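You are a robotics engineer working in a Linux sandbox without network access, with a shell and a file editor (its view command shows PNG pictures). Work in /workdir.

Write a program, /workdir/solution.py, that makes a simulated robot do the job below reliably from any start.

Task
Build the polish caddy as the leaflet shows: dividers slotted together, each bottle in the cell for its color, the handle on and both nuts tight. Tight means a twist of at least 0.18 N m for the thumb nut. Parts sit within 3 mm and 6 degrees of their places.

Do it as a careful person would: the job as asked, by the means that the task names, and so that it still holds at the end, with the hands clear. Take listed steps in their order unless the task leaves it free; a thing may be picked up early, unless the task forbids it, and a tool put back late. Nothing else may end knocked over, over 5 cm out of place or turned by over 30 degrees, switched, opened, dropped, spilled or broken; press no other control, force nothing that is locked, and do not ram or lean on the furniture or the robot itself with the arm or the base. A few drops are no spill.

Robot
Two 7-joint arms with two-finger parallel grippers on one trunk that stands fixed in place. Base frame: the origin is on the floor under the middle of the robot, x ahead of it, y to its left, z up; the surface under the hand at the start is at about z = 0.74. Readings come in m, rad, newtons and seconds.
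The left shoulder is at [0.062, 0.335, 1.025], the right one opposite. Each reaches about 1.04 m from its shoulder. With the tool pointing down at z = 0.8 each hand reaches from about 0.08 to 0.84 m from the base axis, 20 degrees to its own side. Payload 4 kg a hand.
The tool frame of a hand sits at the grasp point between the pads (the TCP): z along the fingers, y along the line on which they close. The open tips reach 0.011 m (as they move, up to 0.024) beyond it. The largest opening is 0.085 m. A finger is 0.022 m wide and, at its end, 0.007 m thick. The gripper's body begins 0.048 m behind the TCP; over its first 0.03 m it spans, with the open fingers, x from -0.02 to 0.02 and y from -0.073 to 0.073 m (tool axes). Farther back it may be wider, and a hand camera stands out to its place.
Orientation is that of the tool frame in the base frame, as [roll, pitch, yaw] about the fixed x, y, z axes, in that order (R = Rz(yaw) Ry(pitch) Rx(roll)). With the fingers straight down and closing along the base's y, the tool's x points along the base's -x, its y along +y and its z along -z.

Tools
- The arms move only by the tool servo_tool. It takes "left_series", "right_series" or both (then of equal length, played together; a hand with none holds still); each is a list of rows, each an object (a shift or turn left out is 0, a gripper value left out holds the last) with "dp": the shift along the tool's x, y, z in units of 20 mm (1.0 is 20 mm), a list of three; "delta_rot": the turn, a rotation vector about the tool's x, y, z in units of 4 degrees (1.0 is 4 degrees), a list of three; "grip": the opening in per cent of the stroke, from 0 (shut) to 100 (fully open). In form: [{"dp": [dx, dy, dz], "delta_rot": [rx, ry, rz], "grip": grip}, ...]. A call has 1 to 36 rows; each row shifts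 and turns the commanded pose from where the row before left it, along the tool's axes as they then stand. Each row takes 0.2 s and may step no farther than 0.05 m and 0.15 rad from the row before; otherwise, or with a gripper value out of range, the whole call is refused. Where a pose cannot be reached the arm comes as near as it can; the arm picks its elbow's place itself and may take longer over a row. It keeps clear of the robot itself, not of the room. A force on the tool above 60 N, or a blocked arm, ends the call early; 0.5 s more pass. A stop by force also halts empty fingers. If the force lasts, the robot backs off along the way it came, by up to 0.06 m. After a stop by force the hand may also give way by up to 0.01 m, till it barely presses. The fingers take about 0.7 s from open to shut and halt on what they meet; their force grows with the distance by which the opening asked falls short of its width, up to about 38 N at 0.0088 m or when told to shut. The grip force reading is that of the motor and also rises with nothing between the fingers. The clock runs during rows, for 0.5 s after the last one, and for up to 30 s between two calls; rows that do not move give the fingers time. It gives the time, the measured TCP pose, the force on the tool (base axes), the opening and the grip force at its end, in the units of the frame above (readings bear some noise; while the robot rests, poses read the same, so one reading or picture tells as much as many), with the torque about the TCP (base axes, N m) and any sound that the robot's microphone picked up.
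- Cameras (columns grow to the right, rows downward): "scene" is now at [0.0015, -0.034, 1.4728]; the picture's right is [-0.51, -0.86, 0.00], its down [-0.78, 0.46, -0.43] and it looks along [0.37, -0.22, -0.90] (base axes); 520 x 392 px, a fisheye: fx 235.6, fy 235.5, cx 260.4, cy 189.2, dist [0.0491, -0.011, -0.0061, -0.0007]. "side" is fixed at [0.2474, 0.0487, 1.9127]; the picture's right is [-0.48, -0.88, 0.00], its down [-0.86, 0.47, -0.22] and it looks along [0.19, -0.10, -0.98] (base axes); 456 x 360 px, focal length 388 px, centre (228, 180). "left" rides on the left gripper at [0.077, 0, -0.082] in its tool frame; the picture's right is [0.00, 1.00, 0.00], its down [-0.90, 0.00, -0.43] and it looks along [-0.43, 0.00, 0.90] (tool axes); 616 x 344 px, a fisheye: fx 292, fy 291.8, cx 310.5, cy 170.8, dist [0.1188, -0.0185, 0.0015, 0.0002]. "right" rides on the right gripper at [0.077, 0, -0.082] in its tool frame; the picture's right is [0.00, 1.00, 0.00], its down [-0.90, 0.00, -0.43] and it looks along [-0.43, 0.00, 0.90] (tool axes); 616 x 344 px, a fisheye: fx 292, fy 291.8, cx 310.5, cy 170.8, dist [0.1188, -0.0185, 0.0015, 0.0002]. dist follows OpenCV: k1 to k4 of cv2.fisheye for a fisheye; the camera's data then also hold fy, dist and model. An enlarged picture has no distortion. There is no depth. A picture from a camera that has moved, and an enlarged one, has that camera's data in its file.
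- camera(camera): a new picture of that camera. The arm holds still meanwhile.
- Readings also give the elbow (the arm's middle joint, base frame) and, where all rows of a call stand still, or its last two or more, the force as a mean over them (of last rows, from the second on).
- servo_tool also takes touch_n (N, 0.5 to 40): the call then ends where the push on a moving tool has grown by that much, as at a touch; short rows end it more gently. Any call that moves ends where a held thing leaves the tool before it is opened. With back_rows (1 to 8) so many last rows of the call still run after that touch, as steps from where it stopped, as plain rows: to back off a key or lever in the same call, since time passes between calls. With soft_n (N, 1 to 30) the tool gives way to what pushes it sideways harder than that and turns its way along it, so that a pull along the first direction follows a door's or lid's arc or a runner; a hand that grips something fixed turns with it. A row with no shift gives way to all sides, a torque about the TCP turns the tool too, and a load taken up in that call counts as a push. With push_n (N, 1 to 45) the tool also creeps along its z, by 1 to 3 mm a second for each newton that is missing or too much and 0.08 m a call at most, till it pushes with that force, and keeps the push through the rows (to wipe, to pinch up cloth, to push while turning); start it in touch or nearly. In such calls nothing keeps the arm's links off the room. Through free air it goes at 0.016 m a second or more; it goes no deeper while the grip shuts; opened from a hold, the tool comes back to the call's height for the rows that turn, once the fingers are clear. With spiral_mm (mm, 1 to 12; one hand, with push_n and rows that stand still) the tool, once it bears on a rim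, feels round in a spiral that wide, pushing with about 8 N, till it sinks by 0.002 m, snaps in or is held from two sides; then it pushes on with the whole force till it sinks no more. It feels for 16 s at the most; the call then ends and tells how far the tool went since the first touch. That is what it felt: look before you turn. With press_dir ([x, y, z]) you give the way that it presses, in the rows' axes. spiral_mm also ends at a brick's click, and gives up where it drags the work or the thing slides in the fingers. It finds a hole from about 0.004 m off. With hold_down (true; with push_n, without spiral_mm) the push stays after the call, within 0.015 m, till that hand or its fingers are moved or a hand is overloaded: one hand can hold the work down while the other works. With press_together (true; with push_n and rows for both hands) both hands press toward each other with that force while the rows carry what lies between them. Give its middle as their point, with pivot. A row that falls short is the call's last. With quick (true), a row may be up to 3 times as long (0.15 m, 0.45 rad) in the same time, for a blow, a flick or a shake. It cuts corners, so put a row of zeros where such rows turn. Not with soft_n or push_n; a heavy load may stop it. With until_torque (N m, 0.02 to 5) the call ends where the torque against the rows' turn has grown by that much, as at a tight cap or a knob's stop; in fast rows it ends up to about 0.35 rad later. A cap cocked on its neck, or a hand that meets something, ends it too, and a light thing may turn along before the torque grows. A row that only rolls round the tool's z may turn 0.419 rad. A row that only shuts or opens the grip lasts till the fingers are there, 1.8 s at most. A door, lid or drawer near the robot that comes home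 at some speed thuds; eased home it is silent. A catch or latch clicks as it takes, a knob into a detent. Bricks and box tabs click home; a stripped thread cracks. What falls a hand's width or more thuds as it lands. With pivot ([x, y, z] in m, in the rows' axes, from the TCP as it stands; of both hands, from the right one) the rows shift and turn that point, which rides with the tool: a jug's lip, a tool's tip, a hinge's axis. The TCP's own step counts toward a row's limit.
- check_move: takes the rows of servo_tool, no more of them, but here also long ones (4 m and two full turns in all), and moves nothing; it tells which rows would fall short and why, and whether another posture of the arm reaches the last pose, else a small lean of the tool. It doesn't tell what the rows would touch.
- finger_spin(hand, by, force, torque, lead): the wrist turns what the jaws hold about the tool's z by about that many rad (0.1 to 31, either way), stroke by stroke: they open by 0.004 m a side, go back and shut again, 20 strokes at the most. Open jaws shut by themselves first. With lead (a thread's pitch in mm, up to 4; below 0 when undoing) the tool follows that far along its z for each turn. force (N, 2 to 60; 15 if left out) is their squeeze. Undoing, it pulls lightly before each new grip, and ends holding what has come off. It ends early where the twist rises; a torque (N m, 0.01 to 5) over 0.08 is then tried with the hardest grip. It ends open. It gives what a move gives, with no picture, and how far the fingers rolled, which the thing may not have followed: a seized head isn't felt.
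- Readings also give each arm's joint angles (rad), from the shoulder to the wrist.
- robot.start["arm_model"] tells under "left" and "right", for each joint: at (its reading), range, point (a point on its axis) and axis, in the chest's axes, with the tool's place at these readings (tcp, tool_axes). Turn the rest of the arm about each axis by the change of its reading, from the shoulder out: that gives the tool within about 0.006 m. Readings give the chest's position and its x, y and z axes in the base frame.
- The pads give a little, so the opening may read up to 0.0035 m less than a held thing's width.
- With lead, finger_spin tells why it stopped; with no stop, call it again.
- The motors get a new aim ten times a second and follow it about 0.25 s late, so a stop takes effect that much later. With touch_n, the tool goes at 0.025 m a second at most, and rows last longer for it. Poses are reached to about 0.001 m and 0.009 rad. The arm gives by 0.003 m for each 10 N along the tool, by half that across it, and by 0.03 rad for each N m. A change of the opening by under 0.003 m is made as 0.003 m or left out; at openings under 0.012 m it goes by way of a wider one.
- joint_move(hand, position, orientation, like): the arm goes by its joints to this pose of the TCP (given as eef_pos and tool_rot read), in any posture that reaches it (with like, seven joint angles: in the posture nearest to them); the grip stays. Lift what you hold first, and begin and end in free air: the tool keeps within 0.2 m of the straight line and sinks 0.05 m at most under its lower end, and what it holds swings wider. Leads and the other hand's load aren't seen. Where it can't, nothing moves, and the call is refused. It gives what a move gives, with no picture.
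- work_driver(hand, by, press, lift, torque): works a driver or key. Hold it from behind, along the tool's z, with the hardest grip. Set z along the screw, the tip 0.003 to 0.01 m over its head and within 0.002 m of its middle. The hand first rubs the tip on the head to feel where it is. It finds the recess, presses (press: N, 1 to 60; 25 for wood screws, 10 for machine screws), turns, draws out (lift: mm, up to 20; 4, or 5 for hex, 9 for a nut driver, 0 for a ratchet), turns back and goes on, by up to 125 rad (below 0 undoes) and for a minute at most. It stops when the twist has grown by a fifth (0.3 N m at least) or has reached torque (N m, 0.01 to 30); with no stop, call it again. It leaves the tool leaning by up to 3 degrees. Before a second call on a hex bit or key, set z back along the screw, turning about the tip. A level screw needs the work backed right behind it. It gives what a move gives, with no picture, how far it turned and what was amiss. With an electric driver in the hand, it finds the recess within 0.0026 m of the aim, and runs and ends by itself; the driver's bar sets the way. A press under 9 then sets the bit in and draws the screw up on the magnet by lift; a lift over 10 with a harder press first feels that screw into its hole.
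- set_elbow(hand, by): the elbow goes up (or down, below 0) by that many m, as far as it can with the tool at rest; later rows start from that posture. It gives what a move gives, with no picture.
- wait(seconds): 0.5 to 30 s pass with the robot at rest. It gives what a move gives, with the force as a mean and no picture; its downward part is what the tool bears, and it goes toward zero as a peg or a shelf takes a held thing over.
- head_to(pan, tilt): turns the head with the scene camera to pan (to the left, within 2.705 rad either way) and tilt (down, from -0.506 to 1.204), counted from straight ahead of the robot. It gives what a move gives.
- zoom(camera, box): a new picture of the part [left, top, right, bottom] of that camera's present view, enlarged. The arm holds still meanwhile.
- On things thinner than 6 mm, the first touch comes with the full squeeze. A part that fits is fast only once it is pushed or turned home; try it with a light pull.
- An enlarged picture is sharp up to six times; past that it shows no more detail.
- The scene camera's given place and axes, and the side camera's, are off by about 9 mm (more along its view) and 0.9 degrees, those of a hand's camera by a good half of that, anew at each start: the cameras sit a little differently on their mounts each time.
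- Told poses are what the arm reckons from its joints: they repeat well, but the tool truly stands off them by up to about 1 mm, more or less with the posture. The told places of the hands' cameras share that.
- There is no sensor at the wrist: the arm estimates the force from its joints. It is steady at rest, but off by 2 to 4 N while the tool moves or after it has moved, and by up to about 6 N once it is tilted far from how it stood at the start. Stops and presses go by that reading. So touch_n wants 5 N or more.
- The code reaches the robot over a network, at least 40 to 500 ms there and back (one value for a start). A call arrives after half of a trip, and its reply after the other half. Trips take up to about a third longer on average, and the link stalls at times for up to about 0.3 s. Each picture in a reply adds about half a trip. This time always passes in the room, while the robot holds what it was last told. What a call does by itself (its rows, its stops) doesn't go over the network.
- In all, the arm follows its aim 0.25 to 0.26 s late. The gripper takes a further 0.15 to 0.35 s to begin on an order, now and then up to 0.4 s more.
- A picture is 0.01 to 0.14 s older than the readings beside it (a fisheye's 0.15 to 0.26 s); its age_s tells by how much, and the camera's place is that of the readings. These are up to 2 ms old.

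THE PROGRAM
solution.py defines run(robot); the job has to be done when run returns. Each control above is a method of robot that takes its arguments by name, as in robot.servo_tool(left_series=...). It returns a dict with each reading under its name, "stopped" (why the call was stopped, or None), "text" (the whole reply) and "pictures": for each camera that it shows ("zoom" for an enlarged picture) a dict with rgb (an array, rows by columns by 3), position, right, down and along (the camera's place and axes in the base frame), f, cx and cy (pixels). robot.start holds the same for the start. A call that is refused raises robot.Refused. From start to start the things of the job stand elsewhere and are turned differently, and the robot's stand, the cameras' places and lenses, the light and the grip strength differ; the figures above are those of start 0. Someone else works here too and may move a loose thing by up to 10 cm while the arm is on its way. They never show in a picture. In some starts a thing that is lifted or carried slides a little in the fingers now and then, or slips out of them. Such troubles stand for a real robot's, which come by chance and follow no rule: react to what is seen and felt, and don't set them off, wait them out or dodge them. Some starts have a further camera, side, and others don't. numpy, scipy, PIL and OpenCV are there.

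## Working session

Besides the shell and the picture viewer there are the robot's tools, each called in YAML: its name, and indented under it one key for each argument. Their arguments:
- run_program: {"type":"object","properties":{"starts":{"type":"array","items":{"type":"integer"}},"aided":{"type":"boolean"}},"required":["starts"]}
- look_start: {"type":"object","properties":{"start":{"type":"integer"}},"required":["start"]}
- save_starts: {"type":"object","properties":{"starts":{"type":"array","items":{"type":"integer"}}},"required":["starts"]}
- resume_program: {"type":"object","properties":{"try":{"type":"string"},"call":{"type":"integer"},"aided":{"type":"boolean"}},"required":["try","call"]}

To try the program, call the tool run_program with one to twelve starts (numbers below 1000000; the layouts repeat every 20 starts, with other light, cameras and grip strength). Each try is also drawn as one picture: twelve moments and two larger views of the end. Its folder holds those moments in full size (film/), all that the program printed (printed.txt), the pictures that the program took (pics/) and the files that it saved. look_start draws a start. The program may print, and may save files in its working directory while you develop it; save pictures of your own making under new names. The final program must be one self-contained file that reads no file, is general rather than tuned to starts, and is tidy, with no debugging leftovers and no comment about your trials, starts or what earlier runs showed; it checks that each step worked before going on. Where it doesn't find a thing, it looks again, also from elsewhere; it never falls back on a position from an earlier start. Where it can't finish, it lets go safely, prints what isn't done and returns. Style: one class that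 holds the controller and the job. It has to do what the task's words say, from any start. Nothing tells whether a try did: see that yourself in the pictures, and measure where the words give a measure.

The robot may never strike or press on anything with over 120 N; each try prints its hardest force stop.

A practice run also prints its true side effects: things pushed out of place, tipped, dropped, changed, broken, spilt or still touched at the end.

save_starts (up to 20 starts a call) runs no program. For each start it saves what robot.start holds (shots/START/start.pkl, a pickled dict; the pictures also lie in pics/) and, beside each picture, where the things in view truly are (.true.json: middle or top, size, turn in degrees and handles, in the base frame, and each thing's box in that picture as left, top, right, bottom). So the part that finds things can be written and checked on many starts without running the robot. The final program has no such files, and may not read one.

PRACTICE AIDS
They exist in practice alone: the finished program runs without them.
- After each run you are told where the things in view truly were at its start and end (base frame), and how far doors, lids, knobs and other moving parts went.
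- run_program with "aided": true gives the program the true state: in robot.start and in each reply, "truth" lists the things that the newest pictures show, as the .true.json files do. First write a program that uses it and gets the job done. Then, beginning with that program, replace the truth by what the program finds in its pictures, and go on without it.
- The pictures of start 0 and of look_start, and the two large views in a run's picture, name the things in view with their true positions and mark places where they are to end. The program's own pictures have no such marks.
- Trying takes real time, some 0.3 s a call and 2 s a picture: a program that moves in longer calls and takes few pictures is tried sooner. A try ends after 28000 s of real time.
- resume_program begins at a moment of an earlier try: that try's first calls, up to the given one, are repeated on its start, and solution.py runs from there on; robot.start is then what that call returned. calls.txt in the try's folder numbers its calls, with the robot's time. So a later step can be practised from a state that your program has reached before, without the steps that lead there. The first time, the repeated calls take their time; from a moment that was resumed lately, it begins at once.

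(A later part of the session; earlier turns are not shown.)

```bash
cd /workdir && cat src/a_head.py src/b_parts.py src/c_move.py
```

```text
"""Builds the polish caddy: dividers, bottles by colour, handle, two thumb nuts.

Every part is known as a few convex pieces. A part is located by fitting the outline of these
pieces to enlarged pictures; a held part is fitted together with the base that takes it, and the
hand is corrected until the two line up. Lengths are in metres, poses are 4 x 4 matrices.
"""
from functools import lru_cache, partial
from itertools import product, takewhile
from types import SimpleNamespace as Record

import cv2
import numpy as np
from scipy.ndimage import gaussian_filter1d
from scipy.optimize import linear_sum_assignment
from scipy.spatial import ConvexHull
from scipy.spatial.transform import Rotation

MM, DEG = 1e-3, np.pi / 180
HANDS = ("left", "right")
TABLE = 0.74
UPPER_ARM, FOREARM, WRIST, STROKE = 0.4208, 0.3144, 0.3095, 0.085
TINT = np.array([[1, -0.5, 0.08], [0, 1, 0.08], [-1, -0.5, 0.08]])
COLOURS = {  # as they look on a table of 140 grey
    "table": (140, 140, 140), "marble": (190, 190, 195), "paper": (195, 195, 195), "robot": (30, 30, 30),
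    "walnut": (100, 66, 50), "groove": (30, 22, 18), "wood": (162, 141, 106), "brass": (125, 90, 26),
    "pink": (181, 118, 153), "purple": (74, 35, 116), "blue": (35, 62, 151), "white": (197, 196, 203),
    "black": (19, 18, 18), "red": (137, 30, 31), "orange": (178, 97, 45), "yellow": (193, 174, 67),
    "green": (52, 128, 59), "teal": (38, 135, 141)}
MAP_X, MAP_Y = np.arange(0, 1.2, MM), np.arange(-1, 0.9, MM)
CELL = 4 * MM
GRID_X, GRID_Y = np.arange(0.14, 0.98, CELL), np.arange(-0.85, 0.7, CELL)
THREAD = 1 * MM  # per turn
TIGHT = 0.2  # N m
AIMS = ((0, 0), (-1, 0), (1, 0), (-0.4, 0.7), (-0.4, -0.7), (-2, 0), (2, 0))  # of one try after another, in clearances
SNUG = 8 * MM  # how much wider than a part the fingers open where there is little room
MEETING = (0.45, 0, TABLE + 0.29)  # where one hand passes a part to the other
MARGINS = (1, 3, 5, 8, 12)  # mm of room round the hand
BACK_ROW = ("pink", "purple", "blue", "white", "black")  # from the left, as seen from the base's FRONT print
FRONT_ROW = ("red", "orange", "yellow", "green", "teal")


def pose(position=(0, 0, 0), turn=(0, 0, 0)):
    """A pose from a position and a rotation vector or matrix."""
    matrix = np.eye(4)
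    matrix[:3, :3] = turn if np.ndim(turn) == 2 else Rotation.from_rotvec(turn).as_matrix()
    matrix[:3, 3] = position
    return matrix


def place(frame, points):
    return np.asarray(points, float) @ frame[:3, :3].T + frame[:3, 3]


def between(first, second):
    """Shift and rotation vector that lead from one pose to another, in the first one's axes."""
    step = np.linalg.inv(first) @ second
    return np.r_[step[:3, 3], Rotation.from_matrix(step[:3, :3]).as_rotvec()]


def wrap(angle, period=2 * np.pi):
    return (angle + period / 2) % period - period / 2


def bearing(vector):
    return np.arctan2(vector[1], vector[0])


def piece(stuff, points):
    """A convex piece of one material."""
    points = np.asarray(points, float)
    planes = np.unique(np.round(ConvexHull(points).equations, 6), axis=0)
    return Record(stuff=stuff, points=points, planes=planes)


def block(stuff, xs, ys, zs, bevel=0.0):
    """A box with bevelled edges, from its ranges in mm."""
    ends = np.sort([xs, ys, zs], axis=1)
    inset = [bevel * (1 - np.eye(3)[k]) for k in range(3 if bevel else 1)]
    corners = [ends[[0, 1, 2], side] + (1 - 2 * np.array(side)) * cut
               for side in np.ndindex(2, 2, 2) for cut in inset]
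    return piece(stuff, np.array(corners) * MM)


def lathe(stuff, profile, start=(0, 0, 0), axis=(0, 0, 1), sides=28):
    """A turned piece, from (radius, distance along the axis) pairs in mm."""
    axis = np.array(axis) / np.linalg.norm(axis)
    across = np.linalg.svd(axis[None])[2][1:]
    angles = np.arange(sides) * 2 * np.pi / sides
    ring = np.c_[np.cos(angles), np.sin(angles)] @ across
    return piece(stuff, np.vstack([start + radius * ring + along * axis for radius, along in profile]) * MM)


def rod(stuff, radius, start, end, sides=16):
    axis = np.subtract(end, start)
    return lathe(stuff, [(radius, 0), (radius, np.linalg.norm(axis))], start, axis, sides)


def stance(position, heading, lean=(0, 0, 0)):
    """A tool pose: fingers down and the camera side at a heading, then leaned by a rotation vector."""
    return pose(position, (Rotation.from_rotvec(lean) * Rotation.from_euler("xz", (np.pi, heading))).as_matrix())


def attitude(tool):
    """Heading and lean of a tool pose."""
    axis = np.array([tool[1, 2], -tool[0, 2], 0])
    lean = axis / max(np.linalg.norm(axis), 1e-9) * np.arctan2(np.linalg.norm(axis), -tool[2, 2])
    return bearing(Rotation.from_rotvec(-lean).apply(tool[:3, 0])), lean


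def camera_pose(picture):
    axes = np.column_stack([picture[key] for key in ("right", "down", "along")])
    return pose(picture["position"], Rotation.from_matrix(axes).as_matrix())


def relief(things, xs, ys):
    """The height of the things' tops above the table, over a grid."""
    heights = np.zeros((len(xs), len(ys)), np.float32)
    for thing in things:
        for part in thing.pieces:
            points, (a, b, c, d) = place(thing.pose, part.points), (part.planes @ np.linalg.inv(thing.pose)).T
            i, j = (slice(*np.searchsorted(line, (ends.min(), ends.max()))) for line, ends in zip((xs, ys), points.T))
            c = np.where(np.abs(c) < 1e-9, 1e-9, c)
            cut = -(a * xs[i, None, None] + b * ys[j, None] + d) / c
            top, bottom = np.where(c > 0, cut, np.inf).min(2), np.where(c > 0, -np.inf, cut).max(2)
            heights[i, j] = np.maximum(heights[i, j], np.where(top > bottom, top - TABLE, 0))
    return heights


def widen(image, cells):
    return cv2.dilate(image, cv2.getStructuringElement(cv2.MORPH_ELLIPSE, (2 * cells + 1,) * 2))


def moved(pieces, frame):
    return [Record(stuff=part.stuff, points=place(frame, part.points), planes=part.planes @ np.linalg.inv(frame))
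            for part in pieces]


def play(shift, turn):
    """How far a pose may be off along (mm) and about (degrees) its own axes."""
    return np.r_[np.broadcast_to(shift, 3) * MM, np.broadcast_to(turn, 3) * DEG]


def cloud(pieces, spacing):
    """Points on the surfaces of the pieces."""
    clouds = []
    for part in pieces:
        lines = [np.linspace(ends.min(), ends.max(), int(np.ptp(ends) / spacing) + 2) for ends in part.points.T]
        grid = np.stack(np.meshgrid(*lines), 3).reshape(-1, 3)
        depth = (grid @ part.planes[:, :3].T + part.planes[:, 3]).max(1)
        clouds.append(grid[(depth < 0.3 * MM) & (depth > -0.7 * spacing)])
    return np.vstack(clouds)


def samples(pieces, count, height=np.inf):
    """For each main material of the pieces, so many points on it, up to a height."""
    clouds = {stuff: cloud([part for part in pieces if part.stuff == stuff], CELL) for stuff in sorted({part.stuff for part in pieces})}
    clouds = {stuff: points[points[:, 2] < height] for stuff, points in clouds.items()}
    return {stuff: np.random.default_rng(0).permutation(points)[:count] for stuff, points in clouds.items()
            if len(points) > 0.15 * sum(map(len, clouds.values()))}


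def skin(pieces, count):
    """Points spread evenly over the pieces, and the normals there."""
    hulls = [ConvexHull(part.points) for part in pieces]
    facets = np.vstack([hull.points[hull.simplices] for hull in hulls])
    areas = np.linalg.norm(np.cross(facets[:, 1] - facets[:, 0], facets[:, 2] - facets[:, 0]), axis=1)
    drawn = np.searchsorted(np.cumsum(areas), (np.arange(count) + 0.5) * areas.sum() / count)
    shares = np.random.default_rng(0).dirichlet((1, 1, 1), count)
    return np.einsum("nk,nkc->nc", shares, facets[drawn]), np.vstack([hull.equations for hull in hulls])[drawn, :3]


def lifted(frame, height):
    return pose((0, 0, height)) @ frame


def about(point, turn):
    """A turn about a point."""
    return pose(point, turn) @ pose(np.negative(point))


def spins(count, span=2 * np.pi, first=0.0):
    """Poses turned about z in even steps."""
    return [pose(turn=(0, 0, first + span * k / count)) for k in range(count)]


def climb(score, frame, size):
    """Slides and turns a pose on the table while its score rises."""
    best = score(frame)
    for step in np.repeat([16 * MM, 8 * MM, 4 * MM], 6):
        for x, y, turn in np.vstack([np.eye(3), -np.eye(3)]) * (step, step, step / max(size, 0.1)):
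            trial = pose(frame[:3, 3] + (x, y, 0), pose(turn=(0, 0, turn))[:3, :3] @ frame[:3, :3])
            if (value := score(trial)) > best:
                best, frame = value, trial
    return frame


def corners(pieces):
    points = np.vstack([part.points for part in pieces])
    return points[ConvexHull(points).vertices]


def flat(frame, height=TABLE):
    """This pose, set level at a height."""
    return pose((*frame[:2, 3], height), (0, 0, bearing(frame[:3, 0])))


def bedded(frame, hull):
    """This pose, laid on the table with one of its axes upright if it is nearly so, or if it dips into the table."""
    up = frame[:3, np.abs(frame[2, :3]).argmax()]
    turn, gap = np.cross(up * np.sign(up[2]), (0, 0, 1)), place(frame, hull)[:, 2].min() - TABLE
    if gap > -3 * MM and (gap > 3 * MM or np.linalg.norm(turn) > np.sin(8 * DEG)):
        return frame
    frame = about(place(frame, hull.mean(0)), turn / np.sinc(np.arccos(min(abs(up[2]), 1)) / np.pi)) @ frame
    return lifted(frame, TABLE - place(frame, hull)[:, 2].min())


def base_pieces():
    """Marble plate with its walnut frame and two studs; x runs along it, the front is at -y."""
    pieces = [block("marble", (-168, 168), (-47.5, 47.5), (0, 14), 0.5)]
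    for side in (-1, 1):
        pieces.append(block("walnut", (-107.5, 107.5), (43.5 * side, 47.5 * side), (14, 38), 0.4))
        pieces.append(block("walnut", (103.5 * side, 107.5 * side), (-43.5, 43.5), (14, 38), 0.4))
        for ends in ((-103.5, -62), (-58, -22), (-18, 18), (22, 58), (62, 103.5)):
            pieces.append(block("walnut", ends, (38.7 * side, 43.5 * side), (14, 38), 0.4))
        for ends in ((-38.5, -2), (2, 38.5)):
            pieces.append(block("walnut", (98.6 * side, 103.5 * side), ends, (14, 38), 0.4))
        pieces += [block("groove", (x - 2, x + 2), (43.3 * side, 43.5 * side), (14, 37)) for x in (-60, -20, 20, 60)]
        pieces.append(block("groove", (103.3 * side, 103.5 * side), (-2, 2), (14, 37)))
        pieces.append(lathe("brass", [(2.9, 14), (2.9, 30), (1.9, 31)], (150 * side, 0, 0)))
    return pieces


def leaflet_pieces():
    """A sheet that leans back toward +y."""
    corners = [(x, y + back, z) for x in (-210, 210) for y, z in ((0, 2), (151, 264)) for back in (0, 2)]
    return [piece("paper", np.array(corners) * MM)]


def rack_pieces():
    rails = [block("wood", (-105, 105), (row + 2 * side, row + 8 * side), (8, 20), 0.4)
             for row in (-50, 0, 50) for side in (-1, 1)]
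    return [block("wood", (-110, 110), (-70, 70), (0, 8), 0.4)] + rails


def strip_pieces():
    pegs = [rod("wood", 3, (x, 0, 8), (x, 0, 20)) for x in (-150, 150)]
    return [block("wood", (-170, 170), (-25, 25), (0, 8), 0.4)] + pegs


def long_divider_pieces():
    pieces = [block("wood", (-103, 103), (-1.5, 1.5), (0, 19))]
    for left, right in ((-103, -62), (-58, -22), (-18, 18), (22, 58), (62, 103)):
        corners = [(left, 19), (right, 19), (left, 35.5), (right, 35.5),
                   (left + 1.8 * (left > -100), 38), (right - 1.8 * (right < 100), 38)]
        pieces.append(piece("wood", [np.array([x, y, z]) * MM for x, z in corners for y in (-1.5, 1.5)]))
    return pieces


def short_divider_pieces():
    legs = [block("wood", (2 * side, 43 * side), (-1.5, 1.5), (0, 19)) for side in (-1, 1)]
    return legs + [block("wood", (-43, 43), (-1.5, 1.5), (19, 38))]


def bottle_pieces(colour):
    return [lathe(colour, [(13.5, 0), (15.8, 1.2), (16.5, 3.5), (16.5, 34), (14.5, 38), (8.6, 42)]),
            lathe("brass", [(8.6, 42), (8.6, 47)]), lathe(colour, [(8.6, 47), (8, 76), (7, 77)])]


def handle_pieces():
    pieces = [lathe("walnut", [(7, -50), (8.9, -48), (8.9, 48), (7, 50)], (0, 0, 125), (1, 0, 0))]
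    bend = [(96 + 20 * np.cos(a), 105 + 20 * np.sin(a)) for a in np.linspace(0, np.pi / 2, 4)]
    line = np.array([(x, 0, z) for x, z in [(116, 4)] + bend + [(50, 125)]])
    for side in (-1, 1):
        pieces.append(block("brass", (110.3 * side, 163.5 * side), (-10.9, 10.9), (0, 4), 0.3))
        pieces += [rod("brass", 2.8, a * (side, 1, 1), b * (side, 1, 1)) for a, b in zip(line, line[1:])]
    return pieces


def nut_pieces():
    return [lathe("brass", [(7.8, 0), (7.8, 5)]), lathe("brass", [(12.3, 5), (13.3, 6), (13.3, 15), (12.3, 16)])]


@lru_cache(maxsize=200)
def gripper_pieces(width):
    """The hand in its tool frame, at this opening."""
    gap = width / 2 / MM
    tip = np.sqrt(57 ** 2 - (gap - 5.5) ** 2) - 32.5
    pieces = [block("robot", (-20, 20), (-73, 73), (-90, -48)), block("robot", (-36, 36), (-38, 38), (-140, -80)),
              block("robot", (-58, 97), (-17, 17), (-124, -85)), block("robot", (-46, 46), (-46, 46), (-300, -140))]
    for side in (-1, 1):
        for half, thick, span in ((11.5, 7.5, (tip - 6, tip)), (11.5, 14, (tip - 38, tip - 6)), (20, 38, (-48, tip - 36))):
            pieces.append(block("robot", (-half, half), (gap * side, (gap + thick) * side), span))
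    return pieces


@lru_cache(maxsize=None)
def hand_cloud(width):
    return np.vstack([cloud([part], max(3 * MM, np.ptp(part.points, axis=0).max() / 18)) for part in gripper_pieces(width)])


def grasp(width, point, pad, pitch=0, roll=0):
    """A way to hold a part where it is this wide: the pads, this far beyond the TCP, meet a point of it (mm, degrees)."""
    lean = pose(turn=(roll * DEG, 0, 0)) @ pose(turn=(0, pitch * DEG, 0))
    return Record(width=width * MM, pose=stance(np.multiply(point, MM), 0) @ lean @ pose((0, 0, -pad * MM)))


def divider_grasps(half, seats):
    """By the faces, from above at these places or else from any side; and by the edges, for one that lies flat."""
    sides = [(pitch, np.sign(np.round((-np.sin(pitch * DEG), np.cos(pitch * DEG)), 3))) for pitch in np.arange(-180, 180, 22.5)]
    faces = [grasp(3, ((half - inset) * x, 0, 19 + 10 * z), 14, pitch) for pitch, (x, z) in sides for inset in (10, 45)]
    edges = [grasp(38, (x, 0, 19), pad, pitch, roll) for pad, pitch in ((14, 0), (14, -25), (14, 25), (20.6, 0))
             for roll in (-90, 90) for x in np.linspace(12 - half, half - 12, 7)]
    return dict(grasps=[grasp(3, (x, 0, 29), 14, pitch) for x in seats for pitch in range(-40, 41, 10)], spares=faces + edges)


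def make_thing(name, pieces, postures=(), **more):
    """Something that stands on the table in one of these postures, or sits on another thing, at an offset."""
    return Record(**{**dict(name=name, pieces=pieces, postures=postures, pose=None, former=None, on=None, offset=None), **more})


def make_parts(rack, strip):
    """The parts in the leaflet's order.

    goal: the part's pose on the base. depth: how far it slides in. landing: how far above it comes to rest.
    grasps: the ways to hold it for that. spares: other ways, for when it has fallen. stops: how it can be put down.
    slack: how much wider the fingers come for it. give: how far it may shift and turn in them.
    clearance: how closely it has to be lined up.
    """
    def part(name, kind, pieces, goal, turn=0.0, landing=0.0, sweep=(pose(),), stops=(), **more):
        return make_thing(name, pieces, kind=kind, goal=pose(np.multiply(goal, MM), (0, 0, turn)), landing=landing,
                          sweep=sweep, stops=stops, threaded=False, done=False, **more)

    def lying(middle, radius):
        return [turn @ pose((-middle, 0, radius), (0, 90 * DEG, 0)) for turn in spins(8)]

    divider = dict(on=rack, symmetries=spins(2), depth=24 * MM, slack=21 * MM, give=play((5, 0.7, 3), (1, 8, 0.5)),
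                   clearance=0.5 * MM)
    parts = [part("long divider", "divider", long_divider_pieces(), (0, 0, 14), **divider, **divider_grasps(103, [40]),
                  offset=pose((0, 0.05, 0.008)))]
    parts += [part(f"short divider {k + 1}", "divider", short_divider_pieces(), (40 * k - 60, 0, 14), np.pi / 2, **divider,
                   **divider_grasps(43, [-19, 19]), offset=pose((0.058 * (-1) ** k, -0.05 * (k // 2), 0.008)))
              for k in range(4)]
    bottle = dict(postures=[pose()], stops=[pose()] + lying(35 * MM, 16.5 * MM), symmetries=spins(24), depth=38 * MM,
                  slack=33 * MM, give=play((5, 0.7, 5), (3, 5, 0.5)), clearance=2 * MM,
                  grasps=[grasp(16.6, (0, 0, 64), 13, pitch) for pitch in (-45, -30, -15, 0, 10, 20, 30, 40, 50)],
                  spares=[grasp(width, (0, 0, z), 14, side * pitch) for side in (-1, 1) for width, z, pitch in
                          ((16.6, 64, 68), (16.6, 64, 90), (16.6, 64, 112), (33, 20, 45), (33, 20, 90), (33, 14, 135))])
    parts += [part(f"{colour} bottle", "bottle", bottle_pieces(colour), (40 * k - 80, y, 14), **bottle)
              for row, y in ((BACK_ROW, 20), (FRONT_ROW, -20)) for k, colour in enumerate(row)]
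    parts.append(part("handle", "handle", handle_pieces(), (0, 0, 14), on=strip, offset=pose((0, 0, 0.008)),
                      symmetries=spins(2), depth=17 * MM, slack=32 * MM, give=play((5, 0.7, 5), (3, 3, 0.5)), clearance=0.8 * MM,
                      grasps=[grasp(17.6, (0, 0, 125), 3, pitch, roll) for pitch in (-20, 0, 20) for roll in (-20, 0, 20)],
                      spares=[grasp(17.6, (x, 0, 125), 18, 0, roll) for x in (-42, 42) for roll in (-90, -60, 60, 90)]))
    nut = dict(postures=[pose()], stops=[pose(), pose((0, 0, 16 * MM), (0, np.pi, 0))] + lying(10 * MM, 13.3 * MM),
               symmetries=spins(36), sweep=spins(3, 75 * DEG, -25 * DEG), depth=13 * MM, landing=6.5 * MM, slack=29 * MM,
               give=play((4, 0.7, 0.5), 0.5), clearance=1.2 * MM, grasps=[grasp(26.2, (0, 0, 11.5), 18, -15)],
               spares=[grasp(26.2, (side * x, 0, z), pad, side * pitch) for side in (-1, 1) for x, z, pad, pitch in
                       ((-4.5, 17.5, 12, 45), (0, 10.5, 15, 90), (-4.5, -1.5, 12, 135), (0, 9, 18, 180))])
    return parts + [part(f"nut {k + 1}", "nut", nut_pieces(), (x, 0, 18), **nut) for k, x in enumerate((150, -150))]


class CaddyBuilder:
    def __init__(self, robot):
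        self.robot, self.state = robot, robot.start
        self.base = make_thing("base", base_pieces(), spins(30, np.pi))
        self.rack = make_thing("rack", rack_pieces(), spins(30, np.pi, -np.pi))
        self.strip = make_thing("handle's stand", strip_pieces(), spins(45, np.pi))
        self.leaflet = make_thing("leaflet", leaflet_pieces(), spins(24, 120 * DEG, -150 * DEG))
        self.parts = make_parts(self.rack, self.strip)
        self.things, self.held, self.before, self.balked, self.settled = {}, {}, [], [], True
        self.lenses = dict(robot.start["pictures"])
        self.mounts = {hand: np.linalg.inv(self.tool(hand)) @ camera_pose(self.lenses[hand]) for hand in HANDS}
        self.mounts["scene"] = pose()
        self.shoulders, self.senses = {}, {}
        for hand in HANDS:
            arm = robot.start["arm_model"][hand]
            self.shoulders[hand] = np.add(arm["point"][1], robot.start["chest position"])
            self.senses[hand] = -np.sign(np.dot(arm["axis"][6], arm["tool_axes"][2]))

    # ---- Moving the arms ----

    def call(self, control, **arguments):
        reply = getattr(self.robot, control)(**arguments)
        self.settled = control in ("wait", "zoom", "camera")
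        if "left_eef_pos" in reply:
            self.state = reply
            for hand, grip in list(self.held.items()):
                grip.part.pose = self.tool(hand) @ grip.hold
                if reply[hand + "_width"] < grip.grasp.width / 2:
                    self.forget(self.held.pop(hand).part)
        return reply

    def tool(self, hand):
        return pose(self.state[hand + "_eef_pos"], Rotation.from_euler("xyz", self.state[hand + "_tool_rot"]).as_matrix())

    def outward(self, hand, tool):
        """From the shoulder to the wrist."""
        return place(tool, (0, 0, -WRIST)) - self.shoulders[hand]

    def twist(self, hand, tool):
        """Roughly the angle of the last joint at this pose."""
        return wrap(attitude(tool)[0] - bearing(self.outward(hand, tool)))

    def reaches(self, hand, tool):
        span = self.outward(hand, tool)
        length = np.linalg.norm(span)
        if not 0.26 < length < UPPER_ARM + FOREARM - 0.018:
            return False
        slope = np.arcsin(span[2] / length) - np.arccos((length ** 2 + FOREARM ** 2 - UPPER_ARM ** 2) / (2 * length * FOREARM))
        forearm = np.r_[np.cos(slope) * span[:2] / np.hypot(*span[:2]), np.sin(slope)]
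        return forearm @ tool[:3, 2] > np.cos(108 * DEG)

    def within_reach(self, hand, tool):
        """This pose, drawn toward the shoulder as far as needed."""
        for _ in range(50):
            if self.reaches(hand, tool):
                break
            span = self.outward(hand, tool) * (1, 1, 0)
            tool = pose(span * (-0.01 if np.linalg.norm(span) > 0.3 else 0.01) / np.linalg.norm(span)) @ tool
        return tool

    def follow(self, hand, poses, stride=0.045, origin=None, **options):
        """Leads the tool straight from pose to pose; tells whether nothing stopped it.

        The way counts from where the tool is, or from the pose last asked of it, so that a tool held fast builds up no strain.
        """
        marks = [self.tool(hand) if origin is None else origin]
        for goal in poses:
            start, step = marks[-1], between(marks[-1], goal)
            count = int(max(np.linalg.norm(step[:3]) / stride, np.linalg.norm(step[3:]) / 0.145)) + 1
            marks += [start @ pose(*np.split(step * k / count, 2)) for k in range(1, count + 1)]
        steps = [between(a, b) for a, b in zip(marks, marks[1:])]
        rows = [{"dp": (step[:3] / 0.02).tolist(), "delta_rot": (step[3:] / (4 * DEG)).tolist()} for step in steps]
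        for first in range(0, len(rows), 36):
            if self.call("servo_tool", **{hand + "_series": rows[first:first + 36]}, **options)["stopped"]:
                return False
        return True

    def move(self, hand, goal, stride=0.03, **options):
        return self.follow(hand, [goal], stride, **options)

    def swing(self, hand, goal):
        """Poses from here to the goal: the wrist goes round the shoulder, and the last joint stays in its range."""
        def polar(tool):
            span = self.outward(hand, tool)
            return np.r_[np.hypot(*span[:2]), bearing(span), span[2], self.twist(hand, tool), attitude(tool)[1]]

        start, end = polar(self.tool(hand)), polar(goal)
        joint = self.senses[hand] * self.state[hand + "_joint angles"][6]
        start[3] = joint + wrap(start[3] - joint)
        change = end - start
        way = np.linalg.norm(change[:3] * (1, max(start[0], end[0]), 1))
        count = int(max(way / 0.04, (abs(change[1] + change[3]) + np.linalg.norm(change[4:])) / 0.135)) + 2
        return [stance(self.shoulders[hand] + (radius * np.cos(side), radius * np.sin(side), height), side + twist, lean)
                @ pose((0, 0, WRIST)) for radius, side, height, twist, *lean in np.linspace(start, end, count)]

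    def grip(self, hand, width):
        """Drives the fingers to an opening and gives the one that they reach."""
        rows = [{"grip": float(np.clip(width / STROKE * 100, 0, 100))}]
        return self.call("servo_tool", **{hand + "_series": rows})[hand + "_width"]

    def vantage(self, hand, point, side, tilt, distance):
        """The tool pose from which the hand's camera looks at a point, from a side (a bearing) and tilted off the vertical."""
        toward = np.array([np.cos(side) * np.sin(tilt), np.sin(side) * np.sin(tilt), np.cos(tilt)])
        squint = np.arccos(self.mounts[hand][2, 2])
        tool = stance((0, 0, 0), side, (tilt - squint) * np.array([-np.sin(side), np.cos(side), 0]))
        return self.within_reach(hand, pose(point + distance * toward - place(tool, self.mounts[hand][:3, 3])) @ tool)

    def rest_pose(self, hand):
        """Beside the work, with the camera on the middle of the table."""
        middle = np.array([0.5, -0.05, TABLE])
        away = np.array([0.38, 0.6 if hand == "left" else -0.62, 1.15]) - middle
        return self.vantage(hand, middle, bearing(away), np.arccos(away[2] / np.linalg.norm(away)), np.linalg.norm(away))

    def terrain(self, without, margins):
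        """Height maps in mm of everything but one thing, grown by each of these margins."""
        heights = relief([thing for thing in self.things.values() if thing is not without], MAP_X, MAP_Y) / MM
        return [widen(np.uint8(np.minimum(heights + (heights > 0) * margin / 2, 255)), margin) for margin in margins]

    @staticmethod
    def headroom(heights, points):
        """How far the lowest of these points stays above a height map."""
        cells = np.clip((points[:, :2] - (MAP_X[0], MAP_Y[0])) / MM, 0, np.subtract(heights.shape, 1)).astype(int)
        return (points[:, 2] - TABLE - heights[cells[:, 0], cells[:, 1]] * MM).min()

    def skyline(self, without=None):
        """A height map to stay above when under way: over any bottle, and over the handle until that is found."""
        return np.maximum(self.terrain(without, [25])[0], 80 if self.strip.name in self.things else 150)

    def travel(self, hand, goal):
        """Straight up, over everything in the way and straight down to the goal; tells whether the hand got there."""
        grip = self.held.get(hand)
        points = hand_cloud(round(self.state[hand + "_width"], 3))
        if grip:
            points = np.vstack([points, place(grip.hold, cloud(grip.part.pieces, 4 * MM))])
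        heights, path = self.skyline(grip and grip.part), self.swing(hand, goal)
        level = max(tool[2, 3] - self.headroom(heights, place(tool, points)) for tool in path) + 8 * MM
        path = [self.within_reach(hand, lifted(tool, max(level - tool[2, 3], 0))) for tool in path]
        there = ((level < self.tool(hand)[2, 3] or self.move(hand, path[0])) and self.follow(hand, path[1:])
                 and (level < goal[2, 3] or self.move(hand, goal)) and self.is_at(hand, goal))
        if not there and grip is self.held.get(hand):
            self.balked.append(goal)
        return there

    def is_at(self, hand, goal):
        return (np.abs(between(self.tool(hand), goal)) < play(12, 4)).all()

    def rest(self, hand):
        """Takes a hand out of the way, with its elbow up and, if empty, its fingers out of its camera's sight."""
        goal = self.rest_pose(hand)
        for _ in range(2):
            if not self.is_at(hand, goal):
                self.travel(hand, goal)
        if abs(self.state[hand + "_joint angles"][2]) > 40 * DEG and self.tool(hand)[2, 3] > goal[2, 3] - 0.05:
            side = bearing(self.outward(hand, goal)) * (1 if hand == "right" else -1)
            self.call("joint_move", hand=hand, position=goal[:3, 3].tolist(),
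                      orientation=Rotation.from_matrix(goal[:3, :3]).as_euler("xyz").tolist(),
                      like=[side, 0.4, 0, 1.3, 0, 1.3, self.senses[hand] * self.twist(hand, goal)])
        if hand not in self.held and self.state[hand + "_width"] < STROKE - 5 * MM:
            self.grip(hand, STROKE)

    # ---- Taking pictures ----

    def camera(self, name):
        return (camera_pose(self.lenses[name]) if name == "scene" else self.tool(name)) @ self.mounts[name]

    def look(self, name, points, margin):
        """An enlarged picture of these points and of this much around them."""
        if not self.settled:
            self.call("wait", seconds=0.5)
        lens = self.lenses[name]
        local = place(np.linalg.inv(self.camera(name)), np.reshape(points, (-1, 3)))
        aside = np.maximum(np.linalg.norm(local[:, :2], axis=1, keepdims=True), 1e-9)
        angle = np.minimum(np.arctan2(aside, local[:, 2:]), 1.3)
        angle *= 1 + (lens.get("dist", 0) * angle ** np.array([2, 4, 6, 8])).sum(1, keepdims=True)
        uv = (lens["cx"], lens["cy"]) + lens["f"] * angle * local[:, :2] / aside
        border, size = lens["f"] * margin / np.linalg.norm(local, axis=1, keepdims=True), np.array(lens["rgb"].shape[1::-1])
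        low, high = np.clip([(uv - border).min(0), (uv + border).max(0)], 0, size)
        span = int(np.clip((high - low).max(), size[0] / 7, size[1]))
        corner = np.clip(np.round((low + high - span) / 2), 0, size - span).astype(int)
        picture = self.call("zoom", camera=name, box=[*corner.tolist(), *(corner + span).tolist()])["pictures"]["zoom"]
        return Record(name=name, rgb=picture["rgb"], f=picture["f"], centre=np.array([picture["cx"], picture["cy"]]),
                      blur=max(1.0, picture["f"] / lens["f"] / 6), pose=self.camera(name), play=play((3, 3, 7), 0.3), weight=1, mount=None, likenesses={},
                      arms=[Record(pose=self.tool(hand), pieces=gripper_pieces(self.state[hand + "_width"])) for hand in HANDS])
```

```bash
cd /workdir && cat src/d_fit.py src/e_find.py
```

```text
    # ---- Fitting models to pictures ----

    @staticmethod
    def pixels(view, points):
        """Picture positions and depths of base-frame points."""
        local = (np.asarray(points) - view.pose[:3, 3]) @ view.pose[:3, :3]
        return view.centre + view.f * local[..., :2] / np.maximum(local[..., 2:], 1e-3), local[..., 2]

    @staticmethod
    def sample(image, uv):
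        uv = np.asarray(uv, np.float32)
        return cv2.remap(image, uv[..., 0], uv[..., 1], cv2.INTER_LINEAR, borderMode=cv2.BORDER_REPLICATE)

    @staticmethod
    def tint(rgb):
        """Two hue measures and a damped brightness; their steps depend little on light and shadow."""
        return np.log(np.maximum(rgb, 0) + 12) @ TINT

    def solids(self, view, things):
        """The pieces of these things that reach into the picture."""
        found, size = [], view.rgb.shape[1::-1]
        for thing in things:
            for part in thing.pieces:
                uv, depth = self.pixels(view, place(thing.pose, part.points))
                low, high = uv.min(0), uv.max(0)
                if depth.max() > 0.01 and (high > 0).all() and (low < size).all():
                    found.append(Record(thing=thing, part=part, uv=uv, depth=depth, low=low, high=high))
        return found

    @staticmethod
    def nearest(view, uv, solids):
        """For each picture point the index of the solid seen there (-1 for the table) and its depth."""
        rays = np.c_[(uv - view.centre) / view.f, np.ones(len(uv))]
        depth = (TABLE - 2 * MM - view.pose[2, 3]) / np.minimum(rays @ view.pose[2, :3], -1e-3)
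        index = np.full(len(uv), -1)
        for k, solid in enumerate(solids):
            close = np.flatnonzero(((uv >= solid.low) & (uv <= solid.high)).all(1))
            if len(close):
                planes = solid.part.planes @ np.linalg.inv(solid.thing.pose) @ view.pose
                slope = rays[close] @ planes[:, :3].T
                cut = -planes[:, 3] / np.where(np.abs(slope) < 1e-9, 1e-9, slope)
                enter = np.where(slope < 0, cut, 0).max(1)
                hit = (enter > 0.01) & (enter < np.minimum(np.where(slope < 0, np.inf, cut).min(1), depth[close]))
                depth[close[hit]], index[close[hit]] = enter[hit], k
        return index, depth

    def outline(self, view, things, scenery, keen):
        """Visible points on the outlines of the things, with normals and the step in tint to expect."""
        solids = self.solids(view, things + scenery + view.arms)
        size, rows = np.array(view.rgb.shape[1::-1]), []
        for k, solid in enumerate(solids):
            owner = [i for i, thing in enumerate(things) if thing is solid.thing]
            if not owner or solid.depth.min() < 0.01:
                continue
            ring = cv2.convexHull(solid.uv.astype(np.float32), returnPoints=False)[:, 0]
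            a, b = ring, np.roll(ring, -1)
            sides = solid.uv[b] - solid.uv[a]
            lengths = np.linalg.norm(sides, axis=1) + 1e-9
            marks = np.r_[0, np.cumsum(lengths)]
            at = np.arange(1, marks[-1], min(4.0, marks[-1] / 24))
            side = np.searchsorted(marks, at, "right") - 1
            share = ((at - marks[side]) / lengths[side])[:, None]
            uv = solid.uv[a[side]] + share * sides[side]
            near, far = (1 - share) / solid.depth[a[side], None], share / solid.depth[b[side], None]
            points = (near * solid.part.points[a[side]] + far * solid.part.points[b[side]]) / (near + far)
            normals = sides[side] @ [[0, -1], [1, 0]] / lengths[side, None]
            row = np.c_[points, uv, normals, np.tile([owner[0], k], (len(at), 1)), 1 / (near + far)]
            rows.append(row[((uv > 4) & (uv < size - 5)).all(1)])
        rows = np.vstack(rows + [np.zeros((0, 10))])
        uv, normals, own = rows[:, 3:5], rows[:, 5:7], rows[:, 8].astype(int)
        index, depth = self.nearest(view, np.vstack([uv + d * normals for d in (-1, 1.5, 4)]), solids)
        inner, outer, beyond = index.reshape(3, -1)
        trust = np.where(depth.reshape(3, -1)[1] - rows[:, 9] < 3 * MM, 0.2, 1.0)  # edges in contact lie in shadow
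        stuffs = np.array([solid.part.stuff for solid in solids] + ["table"])
        tints = self.tint(np.array([COLOURS[stuff] for stuff in stuffs], float))
        step = tints[outer] - tints[own]
        faint = np.linalg.norm(step, axis=1) < 0.06  # like against like: just a step in shading, either way
        apart = np.array([all(solid.thing is not thing for thing in things) for solid in solids] + [True])[outer]
        step[faint] = (0, 0, 0.06)
        keep = (inner == own) & (stuffs[outer] == stuffs[beyond]) & (stuffs[outer] != "robot") & (~faint | apart & keen)
        return Record(points=rows[keep, :3], uv=uv[keep], normals=normals[keep], step=step[keep], faint=faint[keep],
                      owner=rows[keep, 7].astype(int), trust=trust[keep], view=view)

    def profiles(self, edge, things, reach):
        """At each offset along the outline's normals, how well the picture shows the expected step, and how steep it is."""
        view = edge.view
        depth = np.median(self.pixels(view, self.spots(edge, things))[1])
        stride = max(0.5, reach * view.f / depth / 20)
        count = int(max(reach * view.f / depth, 2.5) / stride)
        width = max(view.blur, 0.8 * stride) / stride
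        margin = int(3 * width) + 1
        offsets = np.arange(-count - margin, count + margin + 1) * stride
        image = cv2.GaussianBlur(view.rgb.astype(np.float32), (0, 0), max(0.6, 0.5 * stride))
        colours = self.sample(image, edge.uv[:, None] + edge.normals[:, None] * offsets[:, None])
        wanted = edge.step / (edge.step ** 2).sum(1, keepdims=True)
        level = np.einsum("nsc,nc->ns", self.tint(colours), wanted)
        response = gaussian_filter1d(level, width, axis=1, order=1) * width * np.sqrt(2 * np.pi)
        response[edge.faint] = np.abs(response[edge.faint])
        steepness = np.linalg.norm(gaussian_filter1d(colours, width, axis=1, order=1), axis=2)
        return offsets[margin:-margin], response[:, margin:-margin], steepness[:, margin:-margin]

    @staticmethod
    def spots(edge, things):
        poses = np.array([thing.pose for thing in things])[edge.owner]
        return np.einsum("nij,nj->ni", poses[:, :3, :3], edge.points) + poses[:, :3, 3]

    def slopes(self, edge, things):
        """Outline points in the base frame, their pixels, and how a shift moves those along the normals."""
        view, spots = edge.view, self.spots(edge, things)
        uv, depth = self.pixels(view, spots)
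        lean = -(edge.normals * (uv - view.centre)).sum(1)
        return spots, uv, np.c_[edge.normals * view.f, lean] / depth[:, None] @ view.pose[:3, :3].T

    @staticmethod
    def leverage(frame, spots, slopes):
        """Pixel motion for each of the six small motions of a frame."""
        return np.hstack([slopes @ frame[:3, :3], np.cross(spots - frame[:3, 3], slopes) @ frame[:3, :3]])

    def match(self, edge, things, reach):
        """Sets, for each outline point, the picture edge that it belongs to and that edge's strength."""
        offsets, response, steepness = self.profiles(edge, things, reach)
        peak = (response[:, 1:-1] >= response[:, :-2]) & (response[:, 1:-1] > response[:, 2:])
        merit = peak * np.minimum(response[:, 1:-1], 0.8) * (1 - 0.5 * (offsets[1:-1] / offsets[-1]) ** 2)
        close = np.abs(offsets[1:-1] - offsets[merit.argmax(1) + 1, None]) <= 1.5 * edge.view.blur  # tints draw an edge to its dark side
        best, rows = (steepness[:, 1:-1] * close).argmax(1) + 1, np.arange(len(merit))
        before, top, after = (steepness[rows, best + k] for k in (-1, 0, 1))
        shift = np.clip(0.5 * (before - after) / np.minimum(before - 2 * top + after, -1e-9), -0.5, 0.5)
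        edge.target = edge.uv + edge.normals * (offsets[best] + shift * (offsets[1] - offsets[0]))[:, None]
        edge.strength = np.clip(merit.max(1) / 0.3 - 0.3, 0, 1)

    def fit(self, views, things, scenery, reaches, mounts=(), keen=False):
        """Moves things and views (and camera mounts) within their play until the outlines lie on the pictures' edges.

        Leaves in each thing the number of its outline points in view and the share of them that are matched.
        """
        items = things + views + list(mounts)
        starts = [item.pose.copy() for item in items]
        stiffness = np.concatenate([1 / np.maximum(item.play, 1e-7) ** 2 for item in items])
        own = np.zeros((len(items), 6))
        for reach in reaches:
            edges = [edge for edge in (self.outline(view, things, scenery, keen) for view in views) if len(edge.uv)]
            for edge in edges:
                self.match(edge, things, reach)
            for loosen in (1.0, 0.6, 0.35, 0.35):
                matrix, pull = np.diag(stiffness), -stiffness * own.ravel()
                for edge in edges:
                    spots, uv, slopes = self.slopes(edge, things)
                    scale = np.linalg.norm(slopes, axis=1)
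                    edge.miss = ((edge.target - uv) * edge.normals).sum(1)
                    edge.noise = np.hypot(0.5 * edge.view.blur, 0.1 * MM * scale)
                    spread = np.hypot(edge.noise, 0.4 * loosen * reach * scale)
                    weight = edge.view.weight * edge.trust * edge.strength / (3 * spread) ** 2 / (1 + (edge.miss / spread) ** 2) ** 2
                    jacobian = np.zeros((len(uv), len(items), 6))
                    for k, item in enumerate(items):
                        if k < len(things):
                            jacobian[:, k] = self.leverage(item.pose, spots, slopes) * (edge.owner == k)[:, None]
                        elif item is edge.view or item is edge.view.mount:
                            jacobian[:, k] = -self.leverage(edge.view.pose, spots, slopes)
                    jacobian = jacobian.reshape(len(uv), -1)
                    matrix += jacobian.T @ (jacobian * weight[:, None])
                    pull += jacobian.T @ (edge.miss * weight)
                own += np.linalg.solve(matrix, pull).reshape(-1, 6)
                for item, start, motion in zip(items, starts, own):
                    shared = sum(own[k] for k, other in enumerate(items) if other is getattr(item, "mount", None))
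                    item.pose = start @ pose(*np.split(motion + shared, 2))
        for k, thing in enumerate(things):
            trust = [edge.trust * (edge.owner == k) for edge in edges]
            good = [edge.strength * (np.abs(edge.miss) < 3 * edge.noise) for edge in edges]
            thing.seen = sum(t.sum() for t in trust)
            thing.match = sum(t @ g for t, g in zip(trust, good)) / max(thing.seen, 1)
        return edges

    # ---- Finding things on the table ----

    def balance(self, view):
        """Notes where a picture could show the table, and its tints as under even, white light."""
        uv = np.stack(np.meshgrid(*map(np.arange, view.rgb.shape[1::-1])), 2)
        rays = np.dstack([(uv - view.centre) / view.f, np.ones(uv.shape[:2])]) @ view.pose[:3, :3].T
        spots = view.pose[:2, 3] + rays[..., :2] * (TABLE - view.pose[2, 3]) / np.minimum(rays[..., 2:], -1e-3)
        view.spots = np.dstack([spots, np.full(spots.shape[:2], TABLE)])
        view.ground = ((spots > (GRID_X[0] - 0.04, GRID_Y[0])) & (spots < (GRID_X[-1], GRID_Y[-1]))).all(2)
        middle = np.clip((spots - (0.55, -0.1)) / (0.35, 0.65), -1, 1)
        uv = uv[5::10, 5::10].reshape(-1, 2)
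        bare = self.nearest(view, uv, self.solids(view, list(self.things.values()) + view.arms))[0] < 0
        bare &= (np.abs(middle[uv[:, 1], uv[:, 0]]) < 1).all(1)
        u, v = uv[bare if bare.sum() > 40 else slice(None)].T
        rgb = cv2.GaussianBlur(view.rgb, (0, 0), 0.8) + 1.0
        rgb *= 140 / np.median(rgb[v, u], axis=0)
        terms = np.dstack([np.ones(rgb.shape[:2]), middle, middle ** 2, middle.prod(2)])
        light, slope = np.log(rgb[v, u] / 140), np.zeros(6)
        for _ in range(6):
            weighted = terms[v, u].T / (1 + (((light.T - terms[v, u] @ slope) / 0.1) ** 2).mean(0)) ** 2
            slope = np.linalg.solve(weighted @ terms[v, u] + 3 * np.eye(6), weighted @ light.mean(1))
        view.tints = np.float32(self.tint(rgb / np.exp(np.clip(terms @ slope, -0.3, 0.3))[..., None]))

    def likeness(self, view, stuff):
        """For each pixel, how much it looks like this material and unlike the table."""
        if not view.likenesses:
            self.balance(view)
        if stuff not in view.likenesses:
            rivals = ["table"] + ["walnut"] * (stuff in ("red", "orange", "brass"))
            own, *rivals = ((view.tints - self.tint(np.array(COLOURS[name], float))) ** 2 for name in [stuff] + rivals)
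            nearer = np.min([(rival - own) @ np.array([0.12, 0.08, 0.03]) ** -2 for rival in rivals], axis=0)
            alike = np.float32(np.exp(-0.5 * own @ np.array([0.35, 0.16, 0.16]) ** -2) * (0.5 + 0.5 * np.tanh(nearer / 4)))
            view.likenesses[stuff] = cv2.morphologyEx(alike, cv2.MORPH_CLOSE, np.ones((31, 31))) if stuff == "paper" else alike
        return view.likenesses[stuff]

    def evidence(self, view, stuff, others):
        """The likeness to a material where the table could be seen in the picture, and a mask of those pixels."""
        covered = np.zeros(view.rgb.shape[:2], np.uint8)
        for solid in self.solids(view, others + view.arms):
            if solid.depth.min() > 0.01:
                cv2.fillConvexPoly(covered, cv2.convexHull(np.int32(solid.uv)), 1)
        likeness = self.likeness(view, stuff)
        clear = np.float32(np.pad((view.ground * (1 - widen(covered, 1)))[1:-1, 1:-1], 1))
        return np.dstack([likeness * clear, clear])

    def peaks(self, views, evidence, clouds, hull, postures, free):
        """Poses on the table at which the points of each material meet its colour in the pictures."""
        pad, layers, found = 64, {}, []

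        def layer(stuff, level):
            """The mean likeness in all views over the grid at one height."""
            if (stuff, level) not in layers:
                grid = np.stack(np.broadcast_arrays(GRID_X[:, None], GRID_Y, TABLE + level * CELL), 2)
                total = sum(self.sample(image, self.pixels(view, grid)[0]) for view, image in zip(views, evidence[stuff]))
                layers[stuff, level] = np.pad(total[..., 0] / np.maximum(total[..., 1], 1), pad, "edge")
            return layers[stuff, level]

        def agreement(stuff, marks):
            marks = marks[::len(marks) // 64 + 1] + (pad, pad, 0)
            return sum(layer(stuff, level)[i:i + len(GRID_X), j:j + len(GRID_Y)] for i, j, level in marks) / len(marks)

        for posture in postures:
            marks = {stuff: np.round(place(posture, points) / CELL).astype(int) for stuff, points in clouds.items()}
            hidden = np.zeros((2 * pad, 2 * pad), np.uint8)  # the table under and behind the thing
            cv2.fillConvexPoly(hidden, cv2.convexHull(np.int32(place(posture, hull) @ [[0, 1], [1, 0], [0, 0.7]] / CELL + pad)), 1)
            around = np.pad(np.argwhere(widen(hidden, 5) > widen(hidden, 2)) - pad, ((0, 0), (0, 1)))
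            scores = [np.maximum(agreement(stuff, points) - 1.5 * agreement(stuff, around), 0) for stuff, points in marks.items()]
            score = free * np.prod(scores, axis=0) ** (1 / len(scores))
            tops = np.argwhere((score >= cv2.dilate(score, np.ones((7, 7)))) & (score > 0.06))
            found += [(score[i, j], pose((GRID_X[i], GRID_Y[j], TABLE)) @ posture) for i, j in tops]
        return [frame for _, frame in sorted(found, key=lambda entry: -entry[0])[:80]]

    def contrast(self, views, evidence, clouds, hull, frame):
        """How much more the pictures show the thing's colours inside its outline than round it."""
        inside, outside = np.zeros((2, len(clouds), 2))
        for k, view in enumerate(views):
            uv, depth = self.pixels(view, place(frame, hull))
            if depth.min() > 0.03:
                gap = 7 * MM * view.f / depth.mean() * np.array([(np.cos(a), np.sin(a)) for a in np.arange(8) * np.pi / 4])
                ring = cv2.convexHull(np.float32(uv[:, None] + gap).reshape(-1, 2))[:, 0]
                marks = np.r_[0, np.cumsum(np.linalg.norm(np.roll(ring, -1, 0) - ring, axis=1))]
                ring = np.stack([np.interp(np.linspace(0, marks[-1], 64), marks[:-1], u, period=marks[-1]) for u in ring.T], 1)
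                for j, (stuff, points) in enumerate(clouds.items()):
                    inside[j] += self.sample(evidence[stuff][k], self.pixels(view, place(frame, points))[0][None])[0].mean(0)
                    outside[j] += self.sample(evidence[stuff][k], ring[None])[0].mean(0)
        return np.mean(inside[:, 0] / np.maximum(inside[:, 1], 0.8) - 2 * outside[:, 0] / np.maximum(outside[:, 1], 0.1))

    def assembly(self, thing):
        """A thing as one body with the parts that sit on it."""
        riders = [moved(part.pieces, part.offset) for part in self.parts if part.on is thing]
        return Record(pieces=sum(riders, thing.pieces), pose=thing.pose, play=play((20, 20, 0), (0, 0, 8)))

    def others(self, *things):
        return [other for other in self.things.values() if not any(other is thing or other.on is thing for thing in things)]

    def note(self, thing, frame):
        """Notes where a thing stands, and with it the parts that sit on it."""
        thing.pose, self.things[thing.name] = frame, thing
        for part in self.parts:
            if part.on is thing:
                self.note(part, frame @ part.offset)

    def attach(self, part, carrier, offset):
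        part.on, part.offset = carrier, offset
        self.note(part, carrier.pose @ offset)

    def forget(self, part):
        """Notes that a part is not known to be where it was."""
        part.on = None
        self.things.pop(part.name, None)

    def settle(self, views, thing, frame, reach):
        """The thing's assembly, fitted to the pictures from this pose on; it slides and turns on the table only."""
        level = flat(frame)
        trial = self.assembly(thing)
        trial.pieces, trial.pose = moved(trial.pieces, np.linalg.inv(level) @ frame), level
        self.fit([Record(**vars(view)) for view in views], [trial], self.others(thing), np.geomspace(reach, 1.5 * MM, 5))
        trial.pose = trial.pose @ np.linalg.inv(level) @ frame
        return trial

    def locate(self, views, thing):
        """Searches for a thing, standing or fallen, whichever is likelier first; tells whether it is found."""
        ways = [self.scan] * bool(thing.postures) + [self.rummage] * (thing.former is not None)
        return any(way(views, thing) for way in (ways if thing.name in self.things else ways[::-1]))

    def scan(self, views, thing):
        """Notes a thing where it fits the pictures best, standing on the table; tells whether it does anywhere."""
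        others, pieces = self.others(thing), self.assembly(thing).pieces
        clouds = samples(pieces, 200, 0.08)
        hull, evidence = corners(pieces), {stuff: [self.evidence(view, stuff, others) for view in views] for stuff in clouds}
        contrast = partial(self.contrast, views, evidence, clouds, hull)
        frames = self.peaks(views, evidence, clouds, hull, thing.postures, relief(others, GRID_X, GRID_Y) < MM)
        tried, merit, best = [], 0.1, None
        for frame in sorted(frames, key=contrast, reverse=True)[:8]:
            frame = climb(contrast, frame, np.abs(hull).max())
            if merit < 0.3 and all(np.abs(place(frame - other, hull)).max() > 0.008 for other in tried):
                tried.append(frame)
                trial = self.settle(views, thing, frame, 14 * MM)
                colour = max(contrast(trial.pose), 0.2 * (trial.seen > 600))  # a long outline speaks for itself
                if (value := colour * trial.match * min(trial.seen / 40, 1)) > merit and trial.match > 0.45:
                    merit, best = value, trial
        if best:
            self.note(thing, best.pose)
        return best is not None

    def confirm(self, views, thing, reach, least):
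        """Tells whether a thing still stands about where it was, and notes its place anew."""
        trial = self.settle(views, thing, thing.pose, reach)
        if there := trial.seen > 20 and trial.match > least:
            self.note(thing, trial.pose)
        return there
```

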